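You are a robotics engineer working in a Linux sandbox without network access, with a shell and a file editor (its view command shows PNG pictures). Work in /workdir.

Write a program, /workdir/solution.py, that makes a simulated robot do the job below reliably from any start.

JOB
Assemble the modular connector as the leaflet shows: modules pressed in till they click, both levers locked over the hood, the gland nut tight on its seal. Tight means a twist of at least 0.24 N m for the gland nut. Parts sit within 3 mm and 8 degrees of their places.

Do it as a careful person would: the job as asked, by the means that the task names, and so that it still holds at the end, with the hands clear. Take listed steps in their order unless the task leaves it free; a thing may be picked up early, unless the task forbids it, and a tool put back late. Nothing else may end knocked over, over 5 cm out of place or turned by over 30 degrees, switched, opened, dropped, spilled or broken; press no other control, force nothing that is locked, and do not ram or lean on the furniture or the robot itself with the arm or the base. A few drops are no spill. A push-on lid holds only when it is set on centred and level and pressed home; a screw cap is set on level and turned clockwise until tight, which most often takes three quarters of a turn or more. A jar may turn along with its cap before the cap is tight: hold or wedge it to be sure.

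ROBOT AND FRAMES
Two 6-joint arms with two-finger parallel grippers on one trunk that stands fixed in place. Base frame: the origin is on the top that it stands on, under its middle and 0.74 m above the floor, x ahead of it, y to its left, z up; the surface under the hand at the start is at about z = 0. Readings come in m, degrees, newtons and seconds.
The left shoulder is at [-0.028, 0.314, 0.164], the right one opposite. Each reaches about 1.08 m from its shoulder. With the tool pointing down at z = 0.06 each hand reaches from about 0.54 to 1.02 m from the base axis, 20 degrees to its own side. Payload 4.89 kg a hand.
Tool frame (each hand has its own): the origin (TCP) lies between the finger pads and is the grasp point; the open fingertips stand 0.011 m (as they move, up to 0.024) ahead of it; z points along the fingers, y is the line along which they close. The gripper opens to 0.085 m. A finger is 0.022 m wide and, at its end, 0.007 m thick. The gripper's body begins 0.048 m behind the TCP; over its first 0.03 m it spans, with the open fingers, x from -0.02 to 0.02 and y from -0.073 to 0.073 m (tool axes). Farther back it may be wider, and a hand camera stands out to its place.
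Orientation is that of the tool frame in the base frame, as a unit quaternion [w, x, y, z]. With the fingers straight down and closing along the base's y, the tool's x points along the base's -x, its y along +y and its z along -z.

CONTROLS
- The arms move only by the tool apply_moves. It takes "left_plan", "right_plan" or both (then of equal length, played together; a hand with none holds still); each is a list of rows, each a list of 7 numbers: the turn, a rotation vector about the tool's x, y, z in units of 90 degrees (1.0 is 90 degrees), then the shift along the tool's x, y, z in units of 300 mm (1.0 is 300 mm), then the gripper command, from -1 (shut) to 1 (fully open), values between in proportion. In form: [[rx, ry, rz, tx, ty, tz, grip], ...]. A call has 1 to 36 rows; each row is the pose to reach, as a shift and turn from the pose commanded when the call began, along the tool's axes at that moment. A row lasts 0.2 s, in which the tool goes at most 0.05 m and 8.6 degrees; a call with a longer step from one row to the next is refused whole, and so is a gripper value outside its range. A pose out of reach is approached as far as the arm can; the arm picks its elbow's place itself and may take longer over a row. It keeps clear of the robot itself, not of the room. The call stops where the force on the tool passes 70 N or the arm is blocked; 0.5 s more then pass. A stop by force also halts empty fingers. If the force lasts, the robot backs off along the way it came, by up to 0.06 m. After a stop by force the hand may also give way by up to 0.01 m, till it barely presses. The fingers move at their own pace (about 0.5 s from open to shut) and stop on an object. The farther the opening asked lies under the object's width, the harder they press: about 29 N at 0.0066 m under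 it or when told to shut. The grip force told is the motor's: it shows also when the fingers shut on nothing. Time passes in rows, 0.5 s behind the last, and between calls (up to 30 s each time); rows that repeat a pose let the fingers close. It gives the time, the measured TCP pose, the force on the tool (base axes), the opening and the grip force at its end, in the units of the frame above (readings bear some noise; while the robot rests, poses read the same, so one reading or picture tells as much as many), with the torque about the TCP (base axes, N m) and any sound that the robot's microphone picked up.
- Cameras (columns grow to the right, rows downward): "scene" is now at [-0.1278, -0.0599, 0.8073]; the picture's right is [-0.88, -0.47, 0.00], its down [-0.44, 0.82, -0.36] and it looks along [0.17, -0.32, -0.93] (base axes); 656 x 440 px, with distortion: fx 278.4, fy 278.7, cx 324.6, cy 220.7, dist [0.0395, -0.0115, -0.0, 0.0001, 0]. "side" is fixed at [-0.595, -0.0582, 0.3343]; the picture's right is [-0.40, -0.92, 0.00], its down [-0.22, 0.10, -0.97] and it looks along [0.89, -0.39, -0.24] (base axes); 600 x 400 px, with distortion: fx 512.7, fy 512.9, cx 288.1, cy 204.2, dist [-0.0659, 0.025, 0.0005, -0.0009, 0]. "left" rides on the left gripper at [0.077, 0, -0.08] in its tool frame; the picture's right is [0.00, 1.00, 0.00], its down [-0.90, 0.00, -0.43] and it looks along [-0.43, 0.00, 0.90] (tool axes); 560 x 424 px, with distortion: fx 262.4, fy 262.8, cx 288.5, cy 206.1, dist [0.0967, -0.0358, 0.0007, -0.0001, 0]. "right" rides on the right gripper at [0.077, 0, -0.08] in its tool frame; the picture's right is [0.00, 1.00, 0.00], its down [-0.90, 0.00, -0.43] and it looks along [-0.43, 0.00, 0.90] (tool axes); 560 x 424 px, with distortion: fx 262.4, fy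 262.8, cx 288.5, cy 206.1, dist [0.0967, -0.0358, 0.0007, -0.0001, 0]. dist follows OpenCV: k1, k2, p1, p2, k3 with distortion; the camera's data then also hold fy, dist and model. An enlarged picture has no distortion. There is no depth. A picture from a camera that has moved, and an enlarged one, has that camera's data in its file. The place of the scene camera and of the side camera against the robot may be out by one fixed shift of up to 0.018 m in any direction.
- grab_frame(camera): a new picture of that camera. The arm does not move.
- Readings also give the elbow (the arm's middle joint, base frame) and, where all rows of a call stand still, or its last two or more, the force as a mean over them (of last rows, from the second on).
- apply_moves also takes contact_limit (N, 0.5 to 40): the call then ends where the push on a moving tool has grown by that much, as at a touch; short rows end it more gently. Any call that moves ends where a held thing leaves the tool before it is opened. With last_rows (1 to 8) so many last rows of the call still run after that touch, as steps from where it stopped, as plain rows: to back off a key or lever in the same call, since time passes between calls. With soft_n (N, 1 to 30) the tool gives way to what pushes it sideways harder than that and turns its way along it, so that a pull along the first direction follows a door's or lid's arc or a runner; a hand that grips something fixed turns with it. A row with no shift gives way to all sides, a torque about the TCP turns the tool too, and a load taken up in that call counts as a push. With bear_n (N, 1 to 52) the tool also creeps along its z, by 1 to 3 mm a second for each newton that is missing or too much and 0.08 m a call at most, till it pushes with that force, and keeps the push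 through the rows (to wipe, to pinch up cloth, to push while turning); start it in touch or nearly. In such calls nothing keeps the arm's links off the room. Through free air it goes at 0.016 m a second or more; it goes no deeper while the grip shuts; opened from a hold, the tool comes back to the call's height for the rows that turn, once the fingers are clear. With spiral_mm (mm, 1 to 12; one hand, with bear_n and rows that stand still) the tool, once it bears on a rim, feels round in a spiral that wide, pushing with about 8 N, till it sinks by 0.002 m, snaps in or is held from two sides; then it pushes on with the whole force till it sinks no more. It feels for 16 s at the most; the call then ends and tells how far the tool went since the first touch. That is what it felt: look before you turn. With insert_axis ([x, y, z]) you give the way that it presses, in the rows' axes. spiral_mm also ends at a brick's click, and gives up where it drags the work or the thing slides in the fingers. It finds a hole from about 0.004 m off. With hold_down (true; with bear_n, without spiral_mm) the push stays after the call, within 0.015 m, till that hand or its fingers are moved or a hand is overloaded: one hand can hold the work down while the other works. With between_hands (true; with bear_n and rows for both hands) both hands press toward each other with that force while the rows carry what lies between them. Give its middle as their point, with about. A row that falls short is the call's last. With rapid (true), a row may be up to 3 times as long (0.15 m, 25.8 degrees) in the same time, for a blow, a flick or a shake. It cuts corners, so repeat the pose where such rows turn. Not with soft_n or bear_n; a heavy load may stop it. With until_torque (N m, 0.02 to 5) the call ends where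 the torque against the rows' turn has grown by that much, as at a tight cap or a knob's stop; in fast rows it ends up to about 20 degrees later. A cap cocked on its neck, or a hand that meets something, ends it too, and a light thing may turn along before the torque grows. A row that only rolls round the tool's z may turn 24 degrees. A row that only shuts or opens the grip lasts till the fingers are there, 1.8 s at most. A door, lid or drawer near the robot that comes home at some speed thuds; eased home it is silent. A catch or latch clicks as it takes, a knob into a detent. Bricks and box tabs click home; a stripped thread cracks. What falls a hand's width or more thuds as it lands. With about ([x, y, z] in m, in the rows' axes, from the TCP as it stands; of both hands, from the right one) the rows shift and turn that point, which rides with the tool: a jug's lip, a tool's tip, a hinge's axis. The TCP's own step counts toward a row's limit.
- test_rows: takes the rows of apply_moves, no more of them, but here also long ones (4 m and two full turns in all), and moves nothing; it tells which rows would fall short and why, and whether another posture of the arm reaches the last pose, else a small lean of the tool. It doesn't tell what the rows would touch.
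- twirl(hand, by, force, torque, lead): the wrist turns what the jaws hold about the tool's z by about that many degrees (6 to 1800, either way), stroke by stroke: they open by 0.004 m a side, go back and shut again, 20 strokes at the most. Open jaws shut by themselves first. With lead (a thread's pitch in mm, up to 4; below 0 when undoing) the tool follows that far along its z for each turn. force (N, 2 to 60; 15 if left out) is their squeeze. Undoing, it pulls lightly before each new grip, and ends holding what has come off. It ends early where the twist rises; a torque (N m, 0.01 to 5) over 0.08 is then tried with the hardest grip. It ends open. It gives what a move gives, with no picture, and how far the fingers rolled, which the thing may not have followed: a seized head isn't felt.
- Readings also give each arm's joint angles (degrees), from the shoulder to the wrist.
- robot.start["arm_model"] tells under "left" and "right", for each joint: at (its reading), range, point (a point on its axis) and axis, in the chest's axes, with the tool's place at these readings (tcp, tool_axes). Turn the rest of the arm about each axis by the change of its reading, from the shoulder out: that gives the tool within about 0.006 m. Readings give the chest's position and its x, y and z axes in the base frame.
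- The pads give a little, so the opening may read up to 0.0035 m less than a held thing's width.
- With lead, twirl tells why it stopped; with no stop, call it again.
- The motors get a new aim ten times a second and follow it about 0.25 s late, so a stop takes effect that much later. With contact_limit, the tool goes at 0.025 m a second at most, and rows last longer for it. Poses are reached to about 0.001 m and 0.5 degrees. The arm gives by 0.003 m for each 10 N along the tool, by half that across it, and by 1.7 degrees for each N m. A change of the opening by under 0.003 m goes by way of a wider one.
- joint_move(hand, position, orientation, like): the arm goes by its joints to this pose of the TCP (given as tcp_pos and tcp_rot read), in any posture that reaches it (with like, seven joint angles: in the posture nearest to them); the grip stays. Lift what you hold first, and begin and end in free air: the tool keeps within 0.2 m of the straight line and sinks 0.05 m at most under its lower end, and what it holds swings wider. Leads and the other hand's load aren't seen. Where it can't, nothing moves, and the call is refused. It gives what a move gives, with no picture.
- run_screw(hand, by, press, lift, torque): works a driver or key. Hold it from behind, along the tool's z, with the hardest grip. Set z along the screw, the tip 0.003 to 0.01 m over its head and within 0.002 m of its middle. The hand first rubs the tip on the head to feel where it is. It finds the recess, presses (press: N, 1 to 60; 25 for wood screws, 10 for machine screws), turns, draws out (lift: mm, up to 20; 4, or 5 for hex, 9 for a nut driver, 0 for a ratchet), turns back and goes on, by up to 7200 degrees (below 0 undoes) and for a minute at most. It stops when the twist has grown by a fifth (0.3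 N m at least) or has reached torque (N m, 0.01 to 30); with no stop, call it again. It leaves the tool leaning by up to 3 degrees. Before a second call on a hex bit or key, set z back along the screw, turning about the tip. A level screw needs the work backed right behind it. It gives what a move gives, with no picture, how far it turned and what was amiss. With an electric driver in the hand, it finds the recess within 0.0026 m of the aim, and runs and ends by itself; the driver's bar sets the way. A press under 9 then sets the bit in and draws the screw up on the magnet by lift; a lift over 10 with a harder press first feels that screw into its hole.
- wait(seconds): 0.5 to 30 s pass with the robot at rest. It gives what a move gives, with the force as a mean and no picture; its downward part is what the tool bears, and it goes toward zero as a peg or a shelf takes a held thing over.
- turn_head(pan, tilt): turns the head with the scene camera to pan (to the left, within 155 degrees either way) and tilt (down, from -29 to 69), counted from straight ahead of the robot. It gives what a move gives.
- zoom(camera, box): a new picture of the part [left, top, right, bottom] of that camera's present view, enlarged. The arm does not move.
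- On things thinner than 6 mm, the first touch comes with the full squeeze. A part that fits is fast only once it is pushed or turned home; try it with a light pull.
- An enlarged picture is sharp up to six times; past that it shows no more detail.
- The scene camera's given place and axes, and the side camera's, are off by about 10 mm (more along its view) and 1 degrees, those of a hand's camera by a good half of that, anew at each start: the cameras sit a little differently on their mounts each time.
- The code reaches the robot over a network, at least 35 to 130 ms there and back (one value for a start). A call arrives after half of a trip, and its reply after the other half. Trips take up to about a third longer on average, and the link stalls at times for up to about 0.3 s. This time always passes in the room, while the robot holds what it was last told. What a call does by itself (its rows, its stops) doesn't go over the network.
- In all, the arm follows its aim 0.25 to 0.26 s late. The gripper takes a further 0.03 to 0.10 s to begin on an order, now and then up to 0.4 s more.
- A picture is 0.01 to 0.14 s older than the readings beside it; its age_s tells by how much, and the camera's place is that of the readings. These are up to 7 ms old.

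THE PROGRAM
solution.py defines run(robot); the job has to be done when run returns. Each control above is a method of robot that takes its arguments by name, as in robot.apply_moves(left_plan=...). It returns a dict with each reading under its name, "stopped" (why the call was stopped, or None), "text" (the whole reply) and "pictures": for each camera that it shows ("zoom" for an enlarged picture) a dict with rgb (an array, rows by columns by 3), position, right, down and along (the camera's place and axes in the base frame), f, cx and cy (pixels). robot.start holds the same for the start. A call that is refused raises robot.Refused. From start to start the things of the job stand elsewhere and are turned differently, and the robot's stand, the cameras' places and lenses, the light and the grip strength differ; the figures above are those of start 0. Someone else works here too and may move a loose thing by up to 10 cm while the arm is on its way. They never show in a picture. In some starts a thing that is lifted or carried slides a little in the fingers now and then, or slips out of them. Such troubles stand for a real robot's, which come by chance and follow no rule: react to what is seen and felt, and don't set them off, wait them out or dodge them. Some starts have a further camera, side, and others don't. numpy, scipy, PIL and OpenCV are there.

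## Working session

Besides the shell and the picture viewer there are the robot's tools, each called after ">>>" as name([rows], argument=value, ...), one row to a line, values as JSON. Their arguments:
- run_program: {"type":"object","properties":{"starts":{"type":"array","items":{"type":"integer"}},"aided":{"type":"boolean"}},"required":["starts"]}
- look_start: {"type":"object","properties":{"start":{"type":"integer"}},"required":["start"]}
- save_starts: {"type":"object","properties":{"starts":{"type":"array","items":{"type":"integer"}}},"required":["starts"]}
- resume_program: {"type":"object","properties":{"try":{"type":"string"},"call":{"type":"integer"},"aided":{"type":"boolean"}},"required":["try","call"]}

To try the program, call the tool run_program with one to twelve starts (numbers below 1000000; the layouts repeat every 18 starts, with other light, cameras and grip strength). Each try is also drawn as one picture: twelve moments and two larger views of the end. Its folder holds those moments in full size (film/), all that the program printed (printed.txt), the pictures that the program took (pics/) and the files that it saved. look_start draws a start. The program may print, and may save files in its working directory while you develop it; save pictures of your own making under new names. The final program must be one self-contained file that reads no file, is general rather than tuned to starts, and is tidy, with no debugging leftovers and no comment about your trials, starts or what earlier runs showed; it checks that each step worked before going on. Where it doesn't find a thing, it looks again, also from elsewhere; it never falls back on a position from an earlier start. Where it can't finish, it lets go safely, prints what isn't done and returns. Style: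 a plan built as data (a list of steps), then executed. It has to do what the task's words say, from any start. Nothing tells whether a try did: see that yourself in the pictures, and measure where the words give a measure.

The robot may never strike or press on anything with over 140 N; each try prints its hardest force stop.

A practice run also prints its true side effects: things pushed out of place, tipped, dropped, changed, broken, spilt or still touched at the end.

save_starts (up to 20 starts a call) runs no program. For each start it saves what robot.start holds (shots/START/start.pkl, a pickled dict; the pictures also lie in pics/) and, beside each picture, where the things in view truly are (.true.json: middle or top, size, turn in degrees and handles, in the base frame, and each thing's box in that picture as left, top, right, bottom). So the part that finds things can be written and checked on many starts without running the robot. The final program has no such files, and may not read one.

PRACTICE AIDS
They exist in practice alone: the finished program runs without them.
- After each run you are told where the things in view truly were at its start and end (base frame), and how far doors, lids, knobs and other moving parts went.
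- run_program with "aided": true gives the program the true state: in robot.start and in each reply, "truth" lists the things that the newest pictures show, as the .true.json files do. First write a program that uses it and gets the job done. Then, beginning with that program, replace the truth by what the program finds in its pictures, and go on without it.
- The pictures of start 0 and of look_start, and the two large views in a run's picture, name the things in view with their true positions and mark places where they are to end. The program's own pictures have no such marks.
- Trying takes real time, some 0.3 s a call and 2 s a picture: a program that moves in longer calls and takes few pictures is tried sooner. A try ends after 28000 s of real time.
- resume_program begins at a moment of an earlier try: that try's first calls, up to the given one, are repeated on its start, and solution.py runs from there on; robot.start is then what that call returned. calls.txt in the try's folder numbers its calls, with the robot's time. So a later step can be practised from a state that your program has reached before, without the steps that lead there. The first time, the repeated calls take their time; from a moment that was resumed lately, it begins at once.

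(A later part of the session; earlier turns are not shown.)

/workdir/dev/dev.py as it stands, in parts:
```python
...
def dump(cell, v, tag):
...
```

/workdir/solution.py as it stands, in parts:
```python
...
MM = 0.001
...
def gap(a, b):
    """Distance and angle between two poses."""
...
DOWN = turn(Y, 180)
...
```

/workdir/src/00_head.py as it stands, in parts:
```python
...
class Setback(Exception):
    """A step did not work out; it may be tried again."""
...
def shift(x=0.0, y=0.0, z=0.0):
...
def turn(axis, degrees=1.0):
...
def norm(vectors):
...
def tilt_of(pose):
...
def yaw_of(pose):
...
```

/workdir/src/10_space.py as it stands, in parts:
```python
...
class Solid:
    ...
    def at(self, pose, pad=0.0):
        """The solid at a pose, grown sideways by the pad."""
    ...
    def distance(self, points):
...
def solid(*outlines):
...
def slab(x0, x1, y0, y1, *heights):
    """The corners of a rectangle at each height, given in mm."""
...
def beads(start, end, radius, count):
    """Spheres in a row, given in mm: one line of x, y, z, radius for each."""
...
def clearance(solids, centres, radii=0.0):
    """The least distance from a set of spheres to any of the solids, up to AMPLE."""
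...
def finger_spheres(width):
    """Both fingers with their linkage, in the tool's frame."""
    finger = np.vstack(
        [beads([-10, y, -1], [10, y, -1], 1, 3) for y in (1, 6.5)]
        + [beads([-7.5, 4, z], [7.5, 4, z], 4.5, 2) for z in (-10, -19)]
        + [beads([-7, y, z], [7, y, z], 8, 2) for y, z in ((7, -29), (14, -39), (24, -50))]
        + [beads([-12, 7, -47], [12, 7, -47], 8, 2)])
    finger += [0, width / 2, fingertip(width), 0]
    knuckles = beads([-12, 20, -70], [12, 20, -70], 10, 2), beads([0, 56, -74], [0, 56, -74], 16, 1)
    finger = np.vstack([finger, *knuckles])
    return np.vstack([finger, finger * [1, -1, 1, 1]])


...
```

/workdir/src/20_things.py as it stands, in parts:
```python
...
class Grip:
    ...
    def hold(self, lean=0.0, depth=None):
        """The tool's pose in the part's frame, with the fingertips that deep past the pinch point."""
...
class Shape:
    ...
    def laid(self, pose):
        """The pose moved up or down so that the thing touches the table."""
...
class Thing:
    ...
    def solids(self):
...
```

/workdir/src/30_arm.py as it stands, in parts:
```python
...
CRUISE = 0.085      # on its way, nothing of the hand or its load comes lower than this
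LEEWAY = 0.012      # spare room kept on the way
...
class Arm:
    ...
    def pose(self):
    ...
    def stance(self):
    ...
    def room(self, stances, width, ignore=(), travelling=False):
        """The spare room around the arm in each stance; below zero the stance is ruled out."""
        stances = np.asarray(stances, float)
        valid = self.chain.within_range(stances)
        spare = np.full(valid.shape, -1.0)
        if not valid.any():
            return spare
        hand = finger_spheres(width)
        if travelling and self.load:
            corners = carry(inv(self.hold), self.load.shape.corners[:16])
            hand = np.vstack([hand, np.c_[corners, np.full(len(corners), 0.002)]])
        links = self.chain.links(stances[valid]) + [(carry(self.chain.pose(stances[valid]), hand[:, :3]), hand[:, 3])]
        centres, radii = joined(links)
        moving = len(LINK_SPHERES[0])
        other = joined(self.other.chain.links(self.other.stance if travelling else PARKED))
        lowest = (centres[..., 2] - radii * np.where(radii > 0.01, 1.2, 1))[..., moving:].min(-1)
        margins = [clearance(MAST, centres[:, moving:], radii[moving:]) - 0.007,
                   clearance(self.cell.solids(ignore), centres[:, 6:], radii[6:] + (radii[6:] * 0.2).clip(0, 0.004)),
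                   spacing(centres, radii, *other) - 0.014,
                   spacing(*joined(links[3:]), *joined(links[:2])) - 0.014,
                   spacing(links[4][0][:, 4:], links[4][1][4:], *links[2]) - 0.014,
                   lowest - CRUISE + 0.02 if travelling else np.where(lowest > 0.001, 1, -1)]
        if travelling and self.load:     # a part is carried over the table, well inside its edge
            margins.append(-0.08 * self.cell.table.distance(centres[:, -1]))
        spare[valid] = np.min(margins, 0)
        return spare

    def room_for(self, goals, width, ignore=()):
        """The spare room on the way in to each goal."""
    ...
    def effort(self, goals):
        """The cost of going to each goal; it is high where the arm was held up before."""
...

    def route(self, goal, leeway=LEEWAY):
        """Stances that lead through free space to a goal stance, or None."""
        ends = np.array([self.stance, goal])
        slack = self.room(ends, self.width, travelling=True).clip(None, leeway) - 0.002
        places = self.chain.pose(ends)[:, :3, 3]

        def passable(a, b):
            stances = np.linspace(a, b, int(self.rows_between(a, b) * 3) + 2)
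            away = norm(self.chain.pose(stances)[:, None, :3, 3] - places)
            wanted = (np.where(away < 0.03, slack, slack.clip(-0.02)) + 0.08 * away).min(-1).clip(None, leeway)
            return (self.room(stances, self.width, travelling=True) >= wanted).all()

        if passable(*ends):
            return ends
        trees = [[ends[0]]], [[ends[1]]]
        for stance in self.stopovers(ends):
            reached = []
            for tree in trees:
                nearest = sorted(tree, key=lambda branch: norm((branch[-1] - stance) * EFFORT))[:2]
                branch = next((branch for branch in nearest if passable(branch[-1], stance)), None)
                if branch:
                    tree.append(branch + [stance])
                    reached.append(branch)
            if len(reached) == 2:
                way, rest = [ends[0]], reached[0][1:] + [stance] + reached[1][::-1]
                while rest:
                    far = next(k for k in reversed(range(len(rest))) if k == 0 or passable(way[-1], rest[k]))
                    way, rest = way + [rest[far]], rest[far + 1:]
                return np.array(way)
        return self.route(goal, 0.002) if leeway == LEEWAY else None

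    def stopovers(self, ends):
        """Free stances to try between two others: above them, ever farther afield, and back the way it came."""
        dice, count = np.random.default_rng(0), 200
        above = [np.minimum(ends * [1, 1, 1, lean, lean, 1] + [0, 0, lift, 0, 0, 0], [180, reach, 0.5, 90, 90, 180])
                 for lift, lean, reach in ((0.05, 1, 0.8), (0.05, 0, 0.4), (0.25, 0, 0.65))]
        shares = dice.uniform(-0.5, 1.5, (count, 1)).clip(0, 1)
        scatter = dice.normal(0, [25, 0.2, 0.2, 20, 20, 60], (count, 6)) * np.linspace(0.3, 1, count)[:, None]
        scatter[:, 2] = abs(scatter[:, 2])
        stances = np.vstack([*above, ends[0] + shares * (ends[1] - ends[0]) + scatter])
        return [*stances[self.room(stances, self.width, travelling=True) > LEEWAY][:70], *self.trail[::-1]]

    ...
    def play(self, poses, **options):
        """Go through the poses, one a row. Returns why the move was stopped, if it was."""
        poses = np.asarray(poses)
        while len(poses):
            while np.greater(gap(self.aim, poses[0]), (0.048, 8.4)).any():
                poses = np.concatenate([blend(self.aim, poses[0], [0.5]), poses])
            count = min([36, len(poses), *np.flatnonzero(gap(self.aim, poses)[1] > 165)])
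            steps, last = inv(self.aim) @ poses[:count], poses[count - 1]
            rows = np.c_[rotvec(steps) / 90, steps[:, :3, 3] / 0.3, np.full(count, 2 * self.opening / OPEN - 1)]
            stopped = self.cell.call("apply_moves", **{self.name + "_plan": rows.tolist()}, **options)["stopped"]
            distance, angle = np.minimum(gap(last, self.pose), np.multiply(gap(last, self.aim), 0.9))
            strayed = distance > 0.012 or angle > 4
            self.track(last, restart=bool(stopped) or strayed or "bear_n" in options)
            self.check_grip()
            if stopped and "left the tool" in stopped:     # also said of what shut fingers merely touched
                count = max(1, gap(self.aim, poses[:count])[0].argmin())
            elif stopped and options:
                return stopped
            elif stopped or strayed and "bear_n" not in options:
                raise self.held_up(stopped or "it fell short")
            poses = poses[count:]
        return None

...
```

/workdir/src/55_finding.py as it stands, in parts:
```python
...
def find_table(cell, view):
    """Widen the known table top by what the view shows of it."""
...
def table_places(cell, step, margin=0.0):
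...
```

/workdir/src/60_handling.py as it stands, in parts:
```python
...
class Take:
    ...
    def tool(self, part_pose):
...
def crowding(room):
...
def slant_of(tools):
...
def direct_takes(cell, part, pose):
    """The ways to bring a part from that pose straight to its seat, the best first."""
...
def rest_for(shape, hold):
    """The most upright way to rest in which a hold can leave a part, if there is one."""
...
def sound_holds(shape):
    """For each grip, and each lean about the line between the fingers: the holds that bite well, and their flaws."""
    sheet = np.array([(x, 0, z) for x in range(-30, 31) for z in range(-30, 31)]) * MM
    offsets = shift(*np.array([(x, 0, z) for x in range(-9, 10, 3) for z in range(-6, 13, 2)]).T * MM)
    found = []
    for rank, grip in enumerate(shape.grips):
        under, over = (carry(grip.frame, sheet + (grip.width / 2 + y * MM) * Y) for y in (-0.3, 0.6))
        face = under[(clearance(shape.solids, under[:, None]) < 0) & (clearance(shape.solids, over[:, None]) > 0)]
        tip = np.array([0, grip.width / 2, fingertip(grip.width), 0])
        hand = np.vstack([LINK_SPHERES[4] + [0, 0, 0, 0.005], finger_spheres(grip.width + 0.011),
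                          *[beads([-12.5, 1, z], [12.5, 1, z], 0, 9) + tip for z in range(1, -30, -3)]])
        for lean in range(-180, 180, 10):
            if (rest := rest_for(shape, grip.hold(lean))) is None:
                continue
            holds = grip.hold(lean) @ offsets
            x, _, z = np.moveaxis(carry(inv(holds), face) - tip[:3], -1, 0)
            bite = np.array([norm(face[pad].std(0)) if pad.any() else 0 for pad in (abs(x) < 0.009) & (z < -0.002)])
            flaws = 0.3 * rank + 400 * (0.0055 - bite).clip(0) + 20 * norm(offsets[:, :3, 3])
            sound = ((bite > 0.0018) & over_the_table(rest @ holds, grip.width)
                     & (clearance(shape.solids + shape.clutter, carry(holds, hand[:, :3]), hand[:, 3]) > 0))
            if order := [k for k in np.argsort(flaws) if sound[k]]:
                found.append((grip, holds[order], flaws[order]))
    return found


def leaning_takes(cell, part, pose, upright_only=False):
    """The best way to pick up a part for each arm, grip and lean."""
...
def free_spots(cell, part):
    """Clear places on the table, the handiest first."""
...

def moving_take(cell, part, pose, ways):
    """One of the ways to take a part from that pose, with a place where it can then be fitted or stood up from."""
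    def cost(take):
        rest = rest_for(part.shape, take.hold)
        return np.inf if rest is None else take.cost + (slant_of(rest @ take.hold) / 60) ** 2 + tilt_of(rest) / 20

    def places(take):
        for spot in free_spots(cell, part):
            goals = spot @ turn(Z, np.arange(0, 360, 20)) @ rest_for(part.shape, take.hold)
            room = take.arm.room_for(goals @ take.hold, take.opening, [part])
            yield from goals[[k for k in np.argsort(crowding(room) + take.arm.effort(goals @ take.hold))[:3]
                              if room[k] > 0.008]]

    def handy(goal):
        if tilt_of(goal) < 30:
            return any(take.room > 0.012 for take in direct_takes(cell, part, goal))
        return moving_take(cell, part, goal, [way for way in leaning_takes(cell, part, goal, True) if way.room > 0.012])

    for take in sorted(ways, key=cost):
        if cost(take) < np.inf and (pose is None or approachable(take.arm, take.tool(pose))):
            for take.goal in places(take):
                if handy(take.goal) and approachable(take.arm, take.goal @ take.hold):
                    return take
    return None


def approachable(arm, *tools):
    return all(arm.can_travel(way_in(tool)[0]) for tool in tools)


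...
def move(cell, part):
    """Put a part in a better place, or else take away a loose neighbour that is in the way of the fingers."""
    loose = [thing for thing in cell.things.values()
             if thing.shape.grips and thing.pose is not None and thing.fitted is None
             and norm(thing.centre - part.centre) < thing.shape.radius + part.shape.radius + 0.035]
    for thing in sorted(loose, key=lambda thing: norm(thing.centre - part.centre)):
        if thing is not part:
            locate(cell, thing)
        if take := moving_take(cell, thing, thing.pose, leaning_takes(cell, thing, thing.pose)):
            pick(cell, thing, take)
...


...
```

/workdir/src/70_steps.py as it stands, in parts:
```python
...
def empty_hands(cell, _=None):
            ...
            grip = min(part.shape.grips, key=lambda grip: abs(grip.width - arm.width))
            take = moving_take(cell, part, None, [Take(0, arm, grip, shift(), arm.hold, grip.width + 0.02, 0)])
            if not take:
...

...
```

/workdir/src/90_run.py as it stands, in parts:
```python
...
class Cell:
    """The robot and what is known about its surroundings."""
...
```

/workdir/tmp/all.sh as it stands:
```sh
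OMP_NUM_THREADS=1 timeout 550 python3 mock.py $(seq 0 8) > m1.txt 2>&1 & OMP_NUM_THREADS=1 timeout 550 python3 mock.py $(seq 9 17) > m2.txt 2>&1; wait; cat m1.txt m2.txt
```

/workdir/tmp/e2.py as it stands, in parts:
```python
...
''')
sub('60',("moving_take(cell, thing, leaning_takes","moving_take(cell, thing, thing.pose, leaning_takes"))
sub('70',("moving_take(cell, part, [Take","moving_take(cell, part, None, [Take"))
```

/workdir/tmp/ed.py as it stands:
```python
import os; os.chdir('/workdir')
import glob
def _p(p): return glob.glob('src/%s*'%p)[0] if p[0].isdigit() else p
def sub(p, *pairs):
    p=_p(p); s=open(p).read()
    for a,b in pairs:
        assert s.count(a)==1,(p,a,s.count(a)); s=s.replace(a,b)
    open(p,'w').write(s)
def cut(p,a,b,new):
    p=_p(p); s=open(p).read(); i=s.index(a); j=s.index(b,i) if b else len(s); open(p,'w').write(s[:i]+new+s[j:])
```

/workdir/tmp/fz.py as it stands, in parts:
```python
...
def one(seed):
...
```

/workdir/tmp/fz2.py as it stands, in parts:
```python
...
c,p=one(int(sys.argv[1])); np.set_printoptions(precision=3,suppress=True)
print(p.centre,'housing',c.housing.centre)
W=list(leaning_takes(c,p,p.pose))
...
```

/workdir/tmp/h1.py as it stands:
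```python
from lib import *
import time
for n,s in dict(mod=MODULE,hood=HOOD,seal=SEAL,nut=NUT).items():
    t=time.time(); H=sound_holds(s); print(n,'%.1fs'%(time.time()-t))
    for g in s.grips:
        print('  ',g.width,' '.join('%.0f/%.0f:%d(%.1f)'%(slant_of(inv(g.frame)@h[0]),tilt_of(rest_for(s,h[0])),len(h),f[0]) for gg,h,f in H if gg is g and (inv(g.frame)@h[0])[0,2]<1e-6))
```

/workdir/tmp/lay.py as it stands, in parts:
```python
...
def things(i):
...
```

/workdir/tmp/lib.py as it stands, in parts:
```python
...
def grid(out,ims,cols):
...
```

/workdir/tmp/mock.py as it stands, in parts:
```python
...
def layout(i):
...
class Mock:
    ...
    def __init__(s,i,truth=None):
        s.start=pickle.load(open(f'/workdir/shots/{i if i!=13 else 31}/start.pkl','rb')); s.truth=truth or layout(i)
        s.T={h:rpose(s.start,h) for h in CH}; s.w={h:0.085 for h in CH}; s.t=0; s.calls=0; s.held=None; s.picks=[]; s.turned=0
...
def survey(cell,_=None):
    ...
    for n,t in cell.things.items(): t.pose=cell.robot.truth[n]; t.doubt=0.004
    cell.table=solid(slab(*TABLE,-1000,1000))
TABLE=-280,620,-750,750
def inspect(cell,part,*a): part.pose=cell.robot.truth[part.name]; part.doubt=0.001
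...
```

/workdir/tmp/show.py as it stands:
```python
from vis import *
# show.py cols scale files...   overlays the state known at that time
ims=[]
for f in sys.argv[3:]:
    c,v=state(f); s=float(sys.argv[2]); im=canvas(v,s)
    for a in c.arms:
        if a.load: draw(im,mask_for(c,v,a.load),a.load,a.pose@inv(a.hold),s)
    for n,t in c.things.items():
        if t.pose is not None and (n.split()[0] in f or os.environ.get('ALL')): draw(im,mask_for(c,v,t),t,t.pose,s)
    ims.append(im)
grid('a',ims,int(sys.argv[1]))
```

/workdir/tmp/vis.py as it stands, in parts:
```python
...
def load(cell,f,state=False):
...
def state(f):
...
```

```bash
cd /workdir/tmp; cat > e3.py <<'EOF'
from ed import *
sub('10',("beads([-7.5, 4, z], [7.5, 4, z], 4.5, 2)","beads([-7, 4, z], [7, 4, z], 4.5, 2)"))
sub('60',("for x in range(-9, 10, 3) for z in range(-6, 13, 2)]).T * MM)","for x in range(-6, 7) for z in range(-4, 9)]).T * 0.0015)"),
("(abs(x) < 0.009) & (z < -0.002)","(abs(x) < 0.01) & (z < -0.001)"),("bite > 0.0018","bite > 0.002"))
EOF
python3 e3.py; cd /workdir/tmp; python3 h1.py | cut -c1-130; sed -i 's/^print(p.centre,/print([s[:2,3].round(2).tolist() for s in free_spots(c,p)]); print(p.centre,/' fz2.py
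export OMP_NUM_THREADS=1; (python3 fz2.py 23 0; python3 fz2.py 74 0) > f1.txt 2>&1 & (python3 fz2.py 61 0;  python3 fz2.py 43 0) > f2.txt 2>&1; wait; cat f1.txt f2.txt | grep -v "^ "
```

```text
mod 1.1s
   0.03 0/0:169(0.0) 10/0:169(0.0) 20/0:169(0.0) 30/0:169(0.0) 40/0:166(0.0) 50/0:163(0.0) 60/0:159(0.0) 70/90:79(0.0) 80/90:88(0.
   0.0146 0/0:169(0.3) 10/0:169(0.3) 20/0:169(0.3) 30/0:169(0.3) 40/0:169(0.3) 50/0:169(0.3) 60/0:169(0.3) 70/90:158(0.3) 80/90:16
   0.042 180/90:169(0.6) 0/90:169(0.6) 10/90:157(0.6) 20/90:146(0.6) 30/90:33(0.7) 40/90:36(0.8) 50/90:43(0.7) 60/90:56(0.6) 70/90
hood 0.7s
   0.043 0/0:169(0.0) 10/0:169(0.0) 20/0:169(0.0) 30/0:169(0.0) 40/0:169(0.0) 50/0:169(0.0) 60/0:169(0.0)
   0.0246 0/0:63(1.1) 10/0:50(1.2) 20/0:38(1.3) 30/0:23(1.4) 40/0:15(1.4) 50/0:10(1.5) 60/0:10(1.5) 70/97:13(1.4) 80/97:22(1.4) 90
seal 0.6s
   0.016 180/180:82(0.2) 0/0:91(0.4) 10/0:79(0.4) 20/0:66(0.5) 30/0:57(0.4) 40/0:50(0.5) 50/0:49(0.5) 60/0:50(0.4) 70/90:21(0.5) 8
   0.021 180/90:89(0.6) 0/90:89(0.6) 10/90:86(0.6) 20/90:87(0.6) 30/90:89(0.5) 40/90:85(0.5) 50/90:85(0.5) 60/90:89(0.6) 70/90:87(
nut 1.1s
   0.03 180/180:117(0.0) 0/0:78(0.0) 10/0:62(0.0) 20/0:47(0.0) 30/0:34(0.2) 40/0:28(0.4) 50/0:25(0.4) 60/0:26(0.3) 120/180:69(0.0)
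   0.034 180/180:104(1.0) 0/0:39(1.3) 10/0:23(1.4) 20/0:12(1.5) 30/0:9(1.5) 40/0:8(1.5) 50/0:9(1.5) 60/0:10(1.4) 70/90:81(1.0) 80/
   0.0226 180/90:136(0.6) 0/90:136(0.6) 10/90:146(0.6) 20/90:157(0.6) 30/90:169(0.6) 40/90:157(0.6) 50/90:146(0.6) 60/90:136(0.6) 
23 0 nut 2 blue  50 stop  0s
[[0.15, -0.1], [0.16, 0.03], [0.14, -0.02], [0.2, 0.08], [0.28, -0.2], [0.12, -0.15], [0.14, 0.08], [0.22, 0.12], [0.24, -0.15], [0.33, -0.24], [0.16, 0.12], [0.38, -0.27]]
[ 0.262 -0.563  0.011] housing [ 0.205 -0.29   0.027]
right 0.034 lean 150 slant 30 cost 1.4 room 0.027 True [np.int64(0), 0, 0]
right 0.034 lean 140 slant 40 cost 1.6 room 0.031 True [np.int64(0), 0, 0]
right 0.034 lean 130 slant 50 cost 1.8 room 0.039 True [np.int64(3), 0, 0]
right 0.034 lean 120 slant 60 cost 2.1 room 0.043 True [np.int64(8), 0, 0]
right 0.034 lean 130 slant 50 cost 2.5 room 0.043 True [np.int64(4), 0, 0]
right 0.034 lean 140 slant 40 cost 1.6 room 0.043 True [np.int64(4), 0, 0]
right 0.034 lean 150 slant 30 cost 1.4 room 0.043 True [np.int64(0), 0, 0]
0.5525788144800936
74 3 seal 1 housi 21 stop  0s
[[0.24, 0.1], [0.2, 0.14], [0.27, 0.15], [0.14, 0.1], [0.3, 0.2], [0.15, -0.04], [0.12, 0.0], [0.12, 0.16], [0.2, -0.09], [0.33, 0.24], [0.08, 0.12], [0.08, 0.2]]
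[0.174 0.412 0.008] housing [0.204 0.308 0.027]
Traceback (most recent call last):
ValueError: min() iterable argument is empty
61 7 hood 1 blue  50 stop  0s
[[0.18, 0.03], [0.21, 0.08], [0.24, 0.12], [0.16, 0.1], [0.15, -0.03], [0.28, 0.15], [0.2, 0.15], [0.34, 0.15], [0.14, 0.15], [0.24, 0.18], [0.12, -0.12], [0.42, 0.12]]
[ 0.17  -0.574  0.024] housing [ 0.2   -0.313  0.027]
Traceback (most recent call last):
ValueError: min() iterable argument is empty
43 9 nut 2 housi 18 stop  0s
[[0.14, -0.15], [0.14, 0.06], [0.09, -0.12], [0.16, 0.1], [0.39, 0.09], [0.21, 0.15], [0.34, 0.12], [0.44, 0.04], [0.1, 0.1], [0.3, 0.16], [0.12, -0.21], [0.14, 0.15]]
[ 0.181 -0.395  0.011] housing [ 0.231 -0.313  0.027]
left 0.03 lean 170 slant 10 cost 1.4 room 0.001 True [np.int64(18), 0, 7]
right 0.034 lean 130 slant 50 cost 3.5 room 0.001 False [np.int64(7), 1, 0]
right 0.034 lean 120 slant 60 cost 3.8 room 0.001 False [np.int64(4), 1, 0]
left 0.034 lean 170 slant 10 cost 3.2 room 0.001 True [np.int64(18), 0, 8]
1.416998557674733
```

```bash
cd /workdir; ALL=1 python3 tmp/show.py 2 0.5 $(for s in 0 7 9 15; do ls /workdir/runs/023_start$s/*scene.png | head -1; done)
```

```text
(no output)
```

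View /workdir/tmp/a.jpg

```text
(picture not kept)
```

```bash
cd /workdir/tmp; cat > tab.py <<'EOF'
from vis import *
out={}
for f in sorted(glob.glob('/workdir/runs/0*_start*/0[01]*_scene.png'),reverse=True):
    i=int(f.split('start')[1].split('/')[0])%18
    if i in out: continue
    try: c,v=state(f)
    except Exception as e: continue
    find_table(c,v); out[i]=c.table.corners
    r=cv2.minAreaRect(c.table.corners[:,:2].astype(np.float32)); print(i,np.round(r[0],2),np.round(r[1],2),round(r[2]),end='; ')
pickle.dump(out,open('tables.pkl','wb'))
EOF
OMP_NUM_THREADS=1 python3 tab.py
```

```text
9 [ 0.26 -0.25] [0.73 1.39] 46; 8 [0.08 0.04] [1.36 0.69] 90; 7 [ 0.26 -0.26] [0.74 1.4 ] 45; 5 [0.28 0.23] [1.4  0.73] 45; 13 [0.26 0.22] [1.35 0.71] 45; 15 [0.06 0.17] [1.31 0.65] 90; 12 [0.09 0.03] [0.68 1.33] 0; 11 [0.28 0.21] [1.37 0.73] 45; 10 [0.24 0.22] [1.37 0.73] 45; 0 [ 0.24 -0.23] [0.73 1.37] 45; 6 [0.1  0.07] [1.36 0.72] 90; 4 [0.22 0.17] [1.36 0.72] 44; 3 [0.27 0.21] [1.38 0.73] 45; 2 [0.29 0.23] [1.41 0.75] 87; 17 [0.08 0.06] [1.36 0.7 ] 90; 1 [0.3  0.25] [1.44 0.74] 45; 
```

```bash
cd /workdir/tmp; python3 - <<'EOF'
s=open('mock.py').read()
if 'TABLES' not in s:
    s=s.replace("    cell.table=solid(slab(*TABLE,-1000,1000))\nTABLE=-280,620,-750,750","    cell.table=solid(TABLES[cell.robot.i])\nTABLES=pickle.load(open('/workdir/tmp/tables.pkl','rb'))\nfor _i in (14,16): TABLES[_i]=TABLES[min([k for k in TABLES if k not in (14,16)],key=lambda k:gap(layout(k)['leaflet'],layout(_i)['leaflet'])[0])]")
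    s=s.replace("s.truth=truth or layout(i)","s.truth=truth or layout(i); s.i=i")
    open('mock.py','w').write(s)
EOF
grep -n "def free_spots" -A12 ../src/60_handling.py; grep -n "TABLES" mock.py | cut -c1-100
```

```text
116:def free_spots(cell, part):
117-    """Clear places on the table, the handiest first."""
118-    spots = table_places(cell, 0.015, margin=0.08) + 0.005 * Z
119-    feet = [foot.at(shift(), 0.035) for foot in cell.feet]
120-    room = clearance(cell.solids([part]) + feet, spots[:, None], norm(part.shape.corners[:, :2]).max())
121-    costs = 0.5 * norm(spots - cell.housing.centre) + norm(spots - 0.25 * X) - 8 * room
122-    chosen = []
123-    for k in np.argsort(costs):
124-        if room[k] > 0.015 and len(chosen) < 12 and all(norm(spots[k] - spot) > 0.05 for spot in chosen):
125-            chosen.append(spots[k])
126-    return [shift(x, y) for x, y, _ in chosen]
127-
128-
60:    cell.table=solid(TABLES[cell.robot.i])
61:TABLES=pickle.load(open('/workdir/tmp/tables.pkl','rb'))
62:for _i in (14,16): TABLES[_i]=TABLES[min([k for k in TABLES if k not in (14,16)],key=lambda k:gap
```

```bash
cd /workdir/tmp; cat > e4.py <<'EOF'
from ed import *
cut('60','def free_spots','def moving_take','''def free_spots(cell, part, slanting):
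    """Clear places on the table, the handiest first; a slanting tool needs them far from all tall things."""
    spots = table_places(cell, 0.015, margin=0.08) + 0.005 * Z
    feet = [foot.at(shift(), 0.035) for foot in cell.feet]
    room = clearance(cell.solids([part]) + feet, spots[:, None], norm(part.shape.corners[:, :2]).max())
    air = clearance(cell.things["leaflet"].solids() + feet, spots[:, None], 0.2)
    costs = 0.5 * norm(spots - cell.housing.centre) + norm(spots - 0.25 * X) - 8 * room - 4 * air * slanting
    spots = spots[[k for k in np.argsort(costs) if room[k] > 0.015]]
    for interval in np.linspace(0.05, 0.15, 16):
        if len(spots):
            yield shift(*spots[0, :2])
            spots = spots[norm(spots - spots[0]) > interval]


''')
sub('60',('''        for spot in free_spots(cell, part):
            goals = spot @ turn(Z, np.arange(0, 360, 20)) @ rest_for(part.shape, take.hold)
''','''        rest = rest_for(part.shape, take.hold)
        for spot in free_spots(cell, part, slanting=slant_of(take.hold) > 25):
            goals = spot @ turn(Z, np.arange(0, 360, 20)) @ rest
'''))
EOF
python3 e4.py; cd /workdir/tmp
export OMP_NUM_THREADS=1; timeout 550 python3 fz.py $(seq 0 49) > f1.txt 2>&1 & timeout 550 python3 fz.py $(seq 50 99) > f2.txt 2>&1; wait; cat f1.txt f2.txt | wc -l; cat f1.txt f2.txt | grep -Ev " ok ([lr]:[a-z@0-9]* ){1,2}[0-9]s"
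```

```text
94
10 13 seal 1 leafl 44 ok r:seal@25 r:seal@50 63s
12 11 green 1 feet 1 there is no way to move the green module  0s
13 16 hood 1 leafl 6 there is no way to move the hood  0s
15 16 nut 2 blue  50 there is no way to move the nut  111s
18 16 seal 1 leafl 32 ok r:seal@25 r:seal@50 17s
19 10 nut 1 blue  50 ok r:nut@0 r:nut@40 30s
23 0 nut 2 blue  50 there is no way to move the nut  155s
27 0 nut 2 blue  50 ok l:nut@30 l:nut@40 12s
31 9 nut 2 leafl 7 there is no way to move the nut  28s
34 1 seal 1 nut 4 ok r:seal@0 r:seal@50 13s
38 4 seal 1 housi 0 there is no way to move the seal  1s
43 9 nut 2 housi 18 there is no way to move the nut  3s
46 9 seal 1 nut 36 ok l:seal@20 l:seal@50 11s
53 13 hood 1 housi 22 the left arm has no free way l:hood@47 3s
58 9 seal 1 nut 4 there is no way to move the seal  37s
61 7 hood 1 blue  50 there is no way to move the hood  0s
66 16 seal 1 feet 3 there is no way to move the seal  1s
70 11 seal 1 blue  50 ok r:seal@0 r:seal@60 34s
74 3 seal 1 housi 21 there is no way to move the seal  1s
75 11 nut 1 housi 13 ok r:nut@0 r:nut@40 26s
78 13 seal 1 leafl 14 ok r:seal@10 r:seal@50 26s
80 16 green 3 housi 7 ok r:green@30 r:green@40 20s
87 11 nut 2 housi 1 ok r:nut@40 r:nut@40 18s
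```

```bash
cd /workdir/tmp; cat > fz3.py <<'EOF'
from fz import *
import lib
def mv(c,p): raise Setback('stop')
lib.move=mv
c,p=one(int(sys.argv[1])); np.set_printoptions(precision=2,suppress=True)
W=[t for t in leaning_takes(c,p,p.pose) if 60<tilt_of(rest_for(p.shape,t.hold))<120]
print([(t.arm.name[0],round(slant_of(t.hold)),round(t.hold[2,0],1).item(),approachable(t.arm,t.tool(p.pose))) for t in W])
yaws=np.arange(0,360,20); r0=p.shape.laid(p.shape.rests[1])
for spot in list(free_spots(c,p,True))[:10]:
    a=np.zeros(18,int)
    for t in W:
        G=spot@turn(Z,yaws)@rest_for(p.shape,t.hold)
        for g in G[t.arm.room_for(G@t.hold,t.opening,[p])>0.008]: a[int(np.degrees(np.arctan2(g[1,2],g[0,2]))%360//20)%18]+=1
    b=[sum(t.room>0.012 for t in leaning_takes(c,p,spot@turn(Z,y)@r0,True)) for y in yaws]
    print(spot[:2,3],''.join(map(str,a.clip(0,9))),''.join(map(str,np.clip(b,0,9))))
EOF
export OMP_NUM_THREADS=1; python3 fz3.py 15 > f1.txt 2>&1 & python3 fz3.py 23 > f2.txt 2>&1; wait; cat f1.txt f2.txt
```

```text
15 16 nut 2 blue  50 stop  0s
[('l', 150, -0.5, False), ('r', 150, -0.5, True), ('l', 140, -0.6, False), ('r', 140, -0.6, True), ('l', 130, -0.8, False), ('r', 130, -0.8, True), ('l', 120, -0.9, False), ('r', 120, -0.9, False), ('l', 130, 0.8, False), ('r', 130, 0.8, True), ('l', 140, 0.6, False), ('r', 140, 0.6, True), ('l', 150, 0.5, False), ('r', 150, 0.5, True)]
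[0.4  0.53] 004000000502444440 021222220001000000
[0.46 0.53] 203000000202444443 011222220002000000
[0.53 0.49] 500000000003444444 001222222210000000
[0.58 0.45] 200000000000344444 000222222000000000
[0.38 0.48] 003000000302444400 011222200001000000
[0.39 0.58] 000011012802244443 221122220000100000
[0.65 0.4 ] 000003000000013331 000002220000000000
[-0.16  0.21] 904004034803100444 220000222222000021
[0.16 0.09] 100012000505300000 012100000000000000
[0.48 0.58] 503000000702444444 021222222201000000
23 0 nut 2 blue  50 stop  0s
[('r', 150, -0.5, True), ('r', 140, -0.6, True), ('r', 130, -0.8, True), ('r', 120, -0.9, True), ('r', 130, 0.8, True), ('r', 140, 0.6, True), ('r', 150, 0.5, True)]
[ 0.39 -0.51] 002000000304443000 022222000002000000
[ 0.36 -0.43] 000000000804443000 222222000000000000
[ 0.42 -0.55] 001000000103443000 002222000000000000
[ 0.38 -0.6 ] 406000000000110000 000000000022200000
[ 0.49 -0.55] 000000000304444300 022222200000000000
[0.16 0.16] 000011000000121144 024110022020020000
[ 0.34 -0.38] 000000002704443000 122220000000000001
[ 0.33 -0.66] 508040000000000000 000000000022220000
[ 0.42 -0.46] 000000000804444100 222222000000000000
[ 0.45 -0.63] 100000000000110000 000000000000000000
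```

```bash
cd /workdir/tmp; cat > e5.py <<'EOF'
from ed import *
cut('60','    def places(take)','    for take in sorted(ways','''    def places(take):
        rest = rest_for(part.shape, take.hold)
        for spot in free_spots(cell, part, slanting=slant_of(take.hold) > 25):
            goals = spot @ turn(Z, np.arange(0, 360, 15)) @ rest
            room = take.arm.room_for(goals @ take.hold, take.opening, [part])
            for k in np.argsort(crowding(room) + take.arm.effort(goals @ take.hold))[:4 if tilt_of(rest) < 30 else 24]:
                if room[k] > 0.008 and not any(np.allclose(goals[k, :, 2:], dud[:, 2:], atol=MM) for dud in duds):
                    yield goals[k]

    def handy(goal):
        if tilt_of(goal) < 30:
            return any(take.room > 0.012 for take in direct_takes(cell, part, goal))
        duds.append(goal)
        return moving_take(cell, part, goal, [way for way in leaning_takes(cell, part, goal, True) if way.room > 0.012])

    duds = []
''')
sub('30',("margins.append(-0.08 * self.cell.table.distance(centres[:, -1]))","margins.append(np.maximum(-0.09 * self.cell.table.distance(centres[:, -1]), 0.003))"),
("    def route(self, goal, leeway=LEEWAY):\n        \"\"\"Stances that lead through free space to a goal stance, or None.\"\"\"\n",
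 "    def route(self, goal):\n        \"\"\"Stances that lead through free space to a goal stance, with as much leeway as can be had; or None.\"\"\"\n        ways = (self.route_with(leeway, goal) for leeway in (LEEWAY, 0.005, 0.002))\n        return next((way for way in ways if way is not None), None)\n\n    def route_with(self, leeway, goal):\n"),
("        return self.route(goal, 0.002) if leeway == LEEWAY else None","        return None"))
EOF
python3 e5.py; cd /workdir/tmp; cat > dz.py <<'EOF'
from mock import *
ims=[]
for i in map(int,sys.argv[1:]):
    m=Mock(i); c=Cell(m); survey(c); P=table_places(c,0.025); im=np.full((400,300,3),255,np.uint8)
    px=lambda p:(int(200-p[1]*190),int(200-p[0]*190))
    im=np.full((300,400,3),255,np.uint8)
    loose=[t for t in c.things.values() if t.shape.grips]
    ok=np.zeros((len(P),6),bool)
    for a in c.arms:
      for lean in (0,-20,20,40):
        for fl in (0,180):
            T=shift(*P.T)[:,None]@shift(z=0.005)@turn(Z,np.arange(0,180,30)+fl)@DOWN@turn(Y,lean)@shift(z=-0.023)
            ok[~ok]=a.room_for(T[~ok],0.04,loose+[c.housing,c.things['board']])>0
    for p,n in zip(P,ok.sum(1)): cv2.circle(im,px(p),3,(0,int(n*40),int(240-n*40)),-1)
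    for b in c.solids()+c.feet: cv2.polylines(im,[cv2.convexHull(np.array([px(p) for p in b.corners]))],True,(0,0,0))
    cv2.putText(im,str(i),(4,16),0,0.6,(0,0,0)); ims.append(im)
grid('a',ims,3)
EOF
export OMP_NUM_THREADS=1; timeout 500 python3 fz.py 15 23 53 58 10 19 > f1.txt 2>&1 & python3 dz.py 0 3 7 2 15 16; wait; cat f1.txt
```

```text
15 16 nut 2 blue  50 ok r:nut@40 r:nut@40 41s
23 0 nut 2 blue  50 there is no way to move the nut  282s
53 13 hood 1 housi 22 the left arm has no free way l:hood@47 3s
58 9 seal 1 nut 4 there is no way to move the seal  61s
10 13 seal 1 leafl 44 ok r:seal@30 r:seal@50 14s
19 10 nut 1 blue  50 ok r:nut@10 r:nut@40 3s
```

View /workdir/tmp/a.jpg

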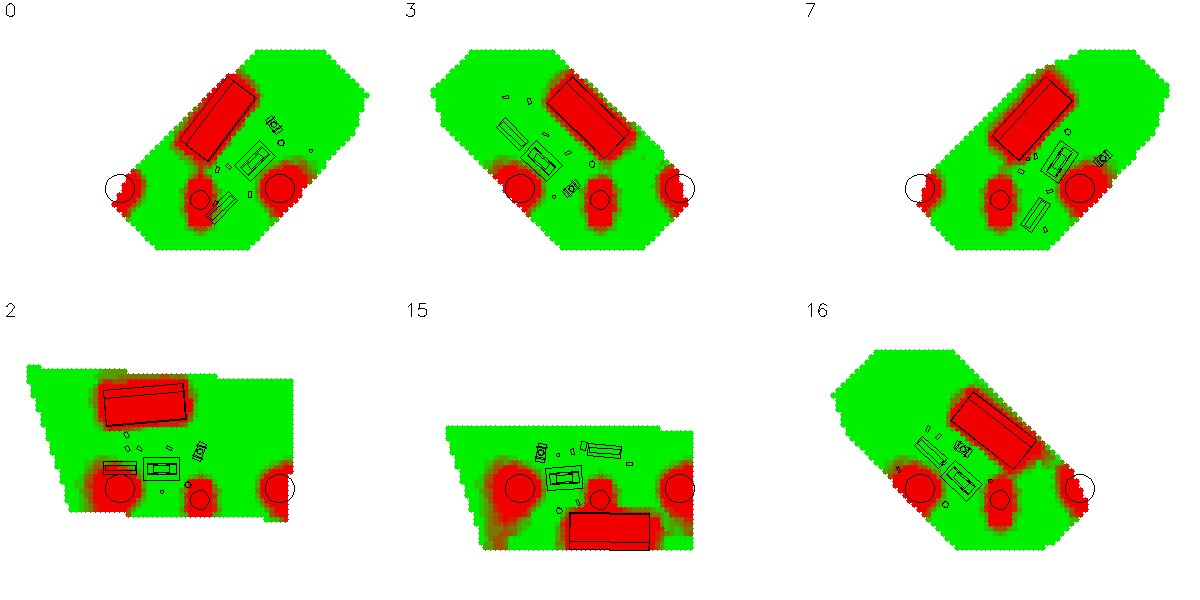

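```bash
cd /workdir/tmp; cat > e6.py <<'EOF'
from ed import *
cut('60','def moving_take','def approachable','''def places_for(cell, part, take, rest):
    """Poses on the table in which a take can leave the part, the handiest first."""
    for spot in free_spots(cell, part, slanting=slant_of(take.hold) > 25):
        goals = spot @ turn(Z, np.arange(0, 360, 15)) @ rest
        room = take.arm.room_for(goals @ take.hold, take.opening, [part])
        order = np.argsort(crowding(room) + take.arm.effort(goals @ take.hold))
        yield from goals[order[room[order] > 0.008]][:4 if tilt_of(rest) < 30 else None]


def handy(cell, part, pose):
    """Whether a part can be fitted from that pose or, if it lies, be stood up from it."""
    if tilt_of(pose) < 30:
        return any(take.room > 0.012 for take in direct_takes(cell, part, pose))
    return moving_take(cell, part, pose, [way for way in leaning_takes(cell, part, pose, True) if way.room > 0.012])


def moving_take(cell, part, pose, ways):
    """One of the ways to take a part from that pose, with a handy place for it, or at least a more upright one."""
    options, tried = [], set()
    for take in ways:
        if (rest := rest_for(part.shape, take.hold)) is not None and tilt_of(rest) < 120:
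            cost = take.cost + (slant_of(rest @ take.hold) / 60) ** 2 + tilt_of(rest) / 15
            options.append((cost, take, rest, False))
            if take.arm.load or tilt_of(rest) < tilt_of(pose) - 30:
                options.append((cost + 3, take, rest, True))
        elif rest is not None:
            options.append((take.cost + 12, take, rest, True))
    for _, take, rest, anywhere in sorted(options, key=lambda option: option[0]):
        if take.arm.load or approachable(take.arm, take.tool(pose)):
            for take.goal in places_for(cell, part, take, rest):
                place = *take.goal[:3, 2:].round(3).flat, anywhere, tilt_of(rest) < 30 and round(yaw_of(take.goal))
                if place not in tried and (anywhere or handy(cell, part, take.goal)):
                    if approachable(take.arm, take.goal @ take.hold):
                        return take
                else:
                    tried.add(place)
    return None


''')
EOF
python3 e6.py; cd /workdir/tmp; cat > fz4.py <<'EOF'
from fz import *
import lib
_t=Arm.travel
def tr(s,g):
    try: _t(s,g)
    except Setback:
        E=np.array([s.stance,s.chain.stance(g)]); print(E.round(2),s.room(E,s.width,travelling=True),s.pose[:3,3],g[:3,3]); L=s.load; s.load=None; print(s.room(E,s.width,travelling=True),s.route(E[1]) is not None); raise
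Arm.travel=tr
one(53)
EOF
export OMP_NUM_THREADS=1; timeout 500 python3 fz.py 15 23 58 43 31 > f1.txt 2>&1 & python3 fz4.py; wait; cat f1.txt
```

```text
[[ 9.8640e+01  4.0000e-01  1.2000e-01  4.3300e+01 -2.0430e+01 -2.0320e+01]
 [ 5.9480e+01  7.4000e-01  1.3000e-01  4.6050e+01  2.2150e+01 -1.6003e+02]] [ 0.01673213 -0.017     ] [-0.0253236   0.18842686  0.11499555] [ 0.16134258 -0.1952089   0.13666297]
[0.02623293 0.0418303 ] True
53 13 hood 1 housi 22 the left arm has no free way l:hood@47 4s
15 16 nut 2 blue  50 ok r:nut@40 r:nut@40 37s
```

```bash
cd /workdir/tmp; cat > e7.py <<'EOF'
from ed import *
cut('60','def handy','def approachable','''def handy(cell, part, pose):
    """Whether a part can be fitted from that pose or, if it lies, be stood up from it."""
    if tilt_of(pose) < 30:
        return any(take.room > 0.012 for take in direct_takes(cell, part, pose))
    return any(True for take in leaning_takes(cell, part, pose, upright_only=True) if take.room > 0.012
               for _ in places_for(cell, part, take, shift()))


def moving_take(cell, part, ways):
    """One of the ways to take a part, with a handy place for it, or at least a more upright or a more open one."""
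    options, tried = [], set()
    for take in ways:
        if (rest := rest_for(part.shape, take.hold)) is not None:
            cost = take.cost + (slant_of(rest @ take.hold) / 60) ** 2 + tilt_of(rest) / 15
            options += [(cost, take, rest, True)] * int(tilt_of(rest) < 120) + [(cost + 4, take, rest, False)]
    for _, take, rest, choosy in sorted(options, key=lambda option: option[0]):
        if take.arm.load or approachable(take.arm, take.tool(part.pose)):
            goals = places_for(cell, part, take, rest)
            if choosy:
                goals = (goal for goal in untried(goals, tried) if handy(cell, part, goal))
            for take.goal in itertools.islice(goals, 8):
                if approachable(take.arm, take.goal @ take.hold):
                    return take
    return None


def untried(poses, tried):
    for pose in poses:
        if (key := tuple(pose.round(3).flat)) not in tried:
            tried.add(key)
            yield pose


''')
sub('60',("moving_take(cell, thing, thing.pose, leaning_takes","moving_take(cell, thing, leaning_takes"))
sub('70',("moving_take(cell, part, None, [Take","moving_take(cell, part, [Take"))
sub('30',("self.stopovers(ends)","self.stopovers(ends, leeway)"),("def stopovers(self, ends):","def stopovers(self, ends, leeway):"),
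("travelling=True) > LEEWAY][:70]","travelling=True) > leeway][:70]"),
("""                   lowest - CRUISE + 0.02 if travelling else np.where(lowest > 0.001, 1, -1)]
""","""                   np.where(lowest > 0.001, 1, -1)]
        if travelling:
            margins.append(np.maximum(lowest - CRUISE + 0.02, 0.05 * (lowest - 0.02)))
"""))
EOF
python3 e7.py; cd /workdir/tmp; 
export OMP_NUM_THREADS=1; timeout 550 python3 fz.py 15 23 58 43 31 $(seq 100 139) > f1.txt 2>&1 & timeout 550 python3 fz.py 53 17 $(seq 140 189) > f2.txt 2>&1; wait; cat f1.txt f2.txt | wc -l; cat f1.txt f2.txt | grep -Ev " ok ([lr]:[a-z@0-9]* ){1,2}1?[0-9]s"
```

```text
30
15 16 nut 2 blue  50 the nut could not be brought within reach r:nut@40 r:nut@20 l:nut@0 l:nut@0 l:nut@0 l:nut@0 211s
23 0 nut 2 blue  50 the nut could not be brought within reach r:nut@50 r:nut@30 r:nut@30 r:nut@30 r:nut@30 r:nut@30 286s
141 7 hood 1 blue  50 there is no way to move the hood  0s
142 0 seal 1 blue  50 ok r:seal@30 l:seal@30 330s
143 16 nut 1 feet 31 ok r:nut@20 r:nut@40 26s
150 9 seal 1 housi 4 the seal could not be brought within reach l:seal@10 l:seal@0 l:seal@0 l:seal@0 l:seal@0 l:seal@0 53s
151 13 nut 1 feet 12 ok r:nut@20 r:nut@0 r:nut@40 17s
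```

```bash
cd /workdir/tmp; bash all.sh | sed 's/@0//g; s/ \.//g' | cut -c1-170
```

```text
0 [] cpu 6 sim 552 calls 192 r:orange@10 r:green@10 r:seal@10 l:grey l:orange l:green l:blue l:hood l:seal l:nut
1 [] cpu 6 sim 507 calls 179 l:grey@30 r:blue@40 r:grey r:orange r:green r:blue r:hood r:seal r:nut
2 [] cpu 3 sim 448 calls 168 l:nut@20 r:grey r:orange r:green r:blue r:hood r:seal r:nut
3 [] cpu 3 sim 510 calls 189 l:grey l:orange r:grey r:orange r:green r:blue r:hood r:seal r:nut
4 [] cpu 15 sim 623 calls 213 l:orange l:green l:hood l:seal@30 r:grey r:orange r:green r:blue r:hood r:seal r:nut
5 [] cpu 6 sim 547 calls 193 l:grey l:orange@30 l:blue r:grey r:orange r:green r:blue r:hood r:seal r:nut
6 [] cpu 15 sim 534 calls 182 r:blue@20 l:grey l:orange r:green l:blue r:hood l:seal r:nut
7 [] cpu 7 sim 614 calls 217 r:grey r:orange r:hood@10 r:seal l:grey l:orange l:green l:blue l:hood l:seal l:nut
8 [] cpu 5 sim 469 calls 174 l:hood l:grey l:orange l:green l:blue l:hood r:seal l:nut
9 [] cpu 22 sim 755 calls 241 r:orange@10 l:green@10 r:green@40 r:blue@10 r:hood r:nut@30 l:grey l:orange l:green l:blue l:hood l:seal l:nut
10 [] cpu 7 sim 580 calls 215 l:grey@10 l:orange l:green l:seal r:grey r:orange r:green r:blue r:hood r:seal r:nut
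11 [] cpu 8 sim 556 calls 194 l:grey l:orange@30 l:green@40 r:grey r:orange r:green r:blue r:hood r:seal r:nut
12 [] cpu 9 sim 490 calls 175 l:orange@30 r:grey l:orange l:green l:blue r:hood l:seal l:nut
13 [] cpu 9 sim 612 calls 207 l:orange@30 l:green l:blue l:seal r:grey r:orange r:green r:blue r:hood r:seal r:nut
14 [] cpu 2 sim 473 calls 179 l:orange@10 r:nut@20 r:grey r:orange r:green r:blue r:hood r:seal r:nut
15 [] cpu 11 sim 493 calls 180 l:green l:blue@30 r:grey r:orange r:green r:blue r:hood r:seal r:nut
16 [] cpu 14 sim 525 calls 186 l:grey@20 l:seal@30 r:grey r:orange r:green r:blue r:hood r:seal r:nut
17 [] cpu 7 sim 481 calls 168 l:grey l:orange l:green l:blue r:hood r:seal l:nut
```

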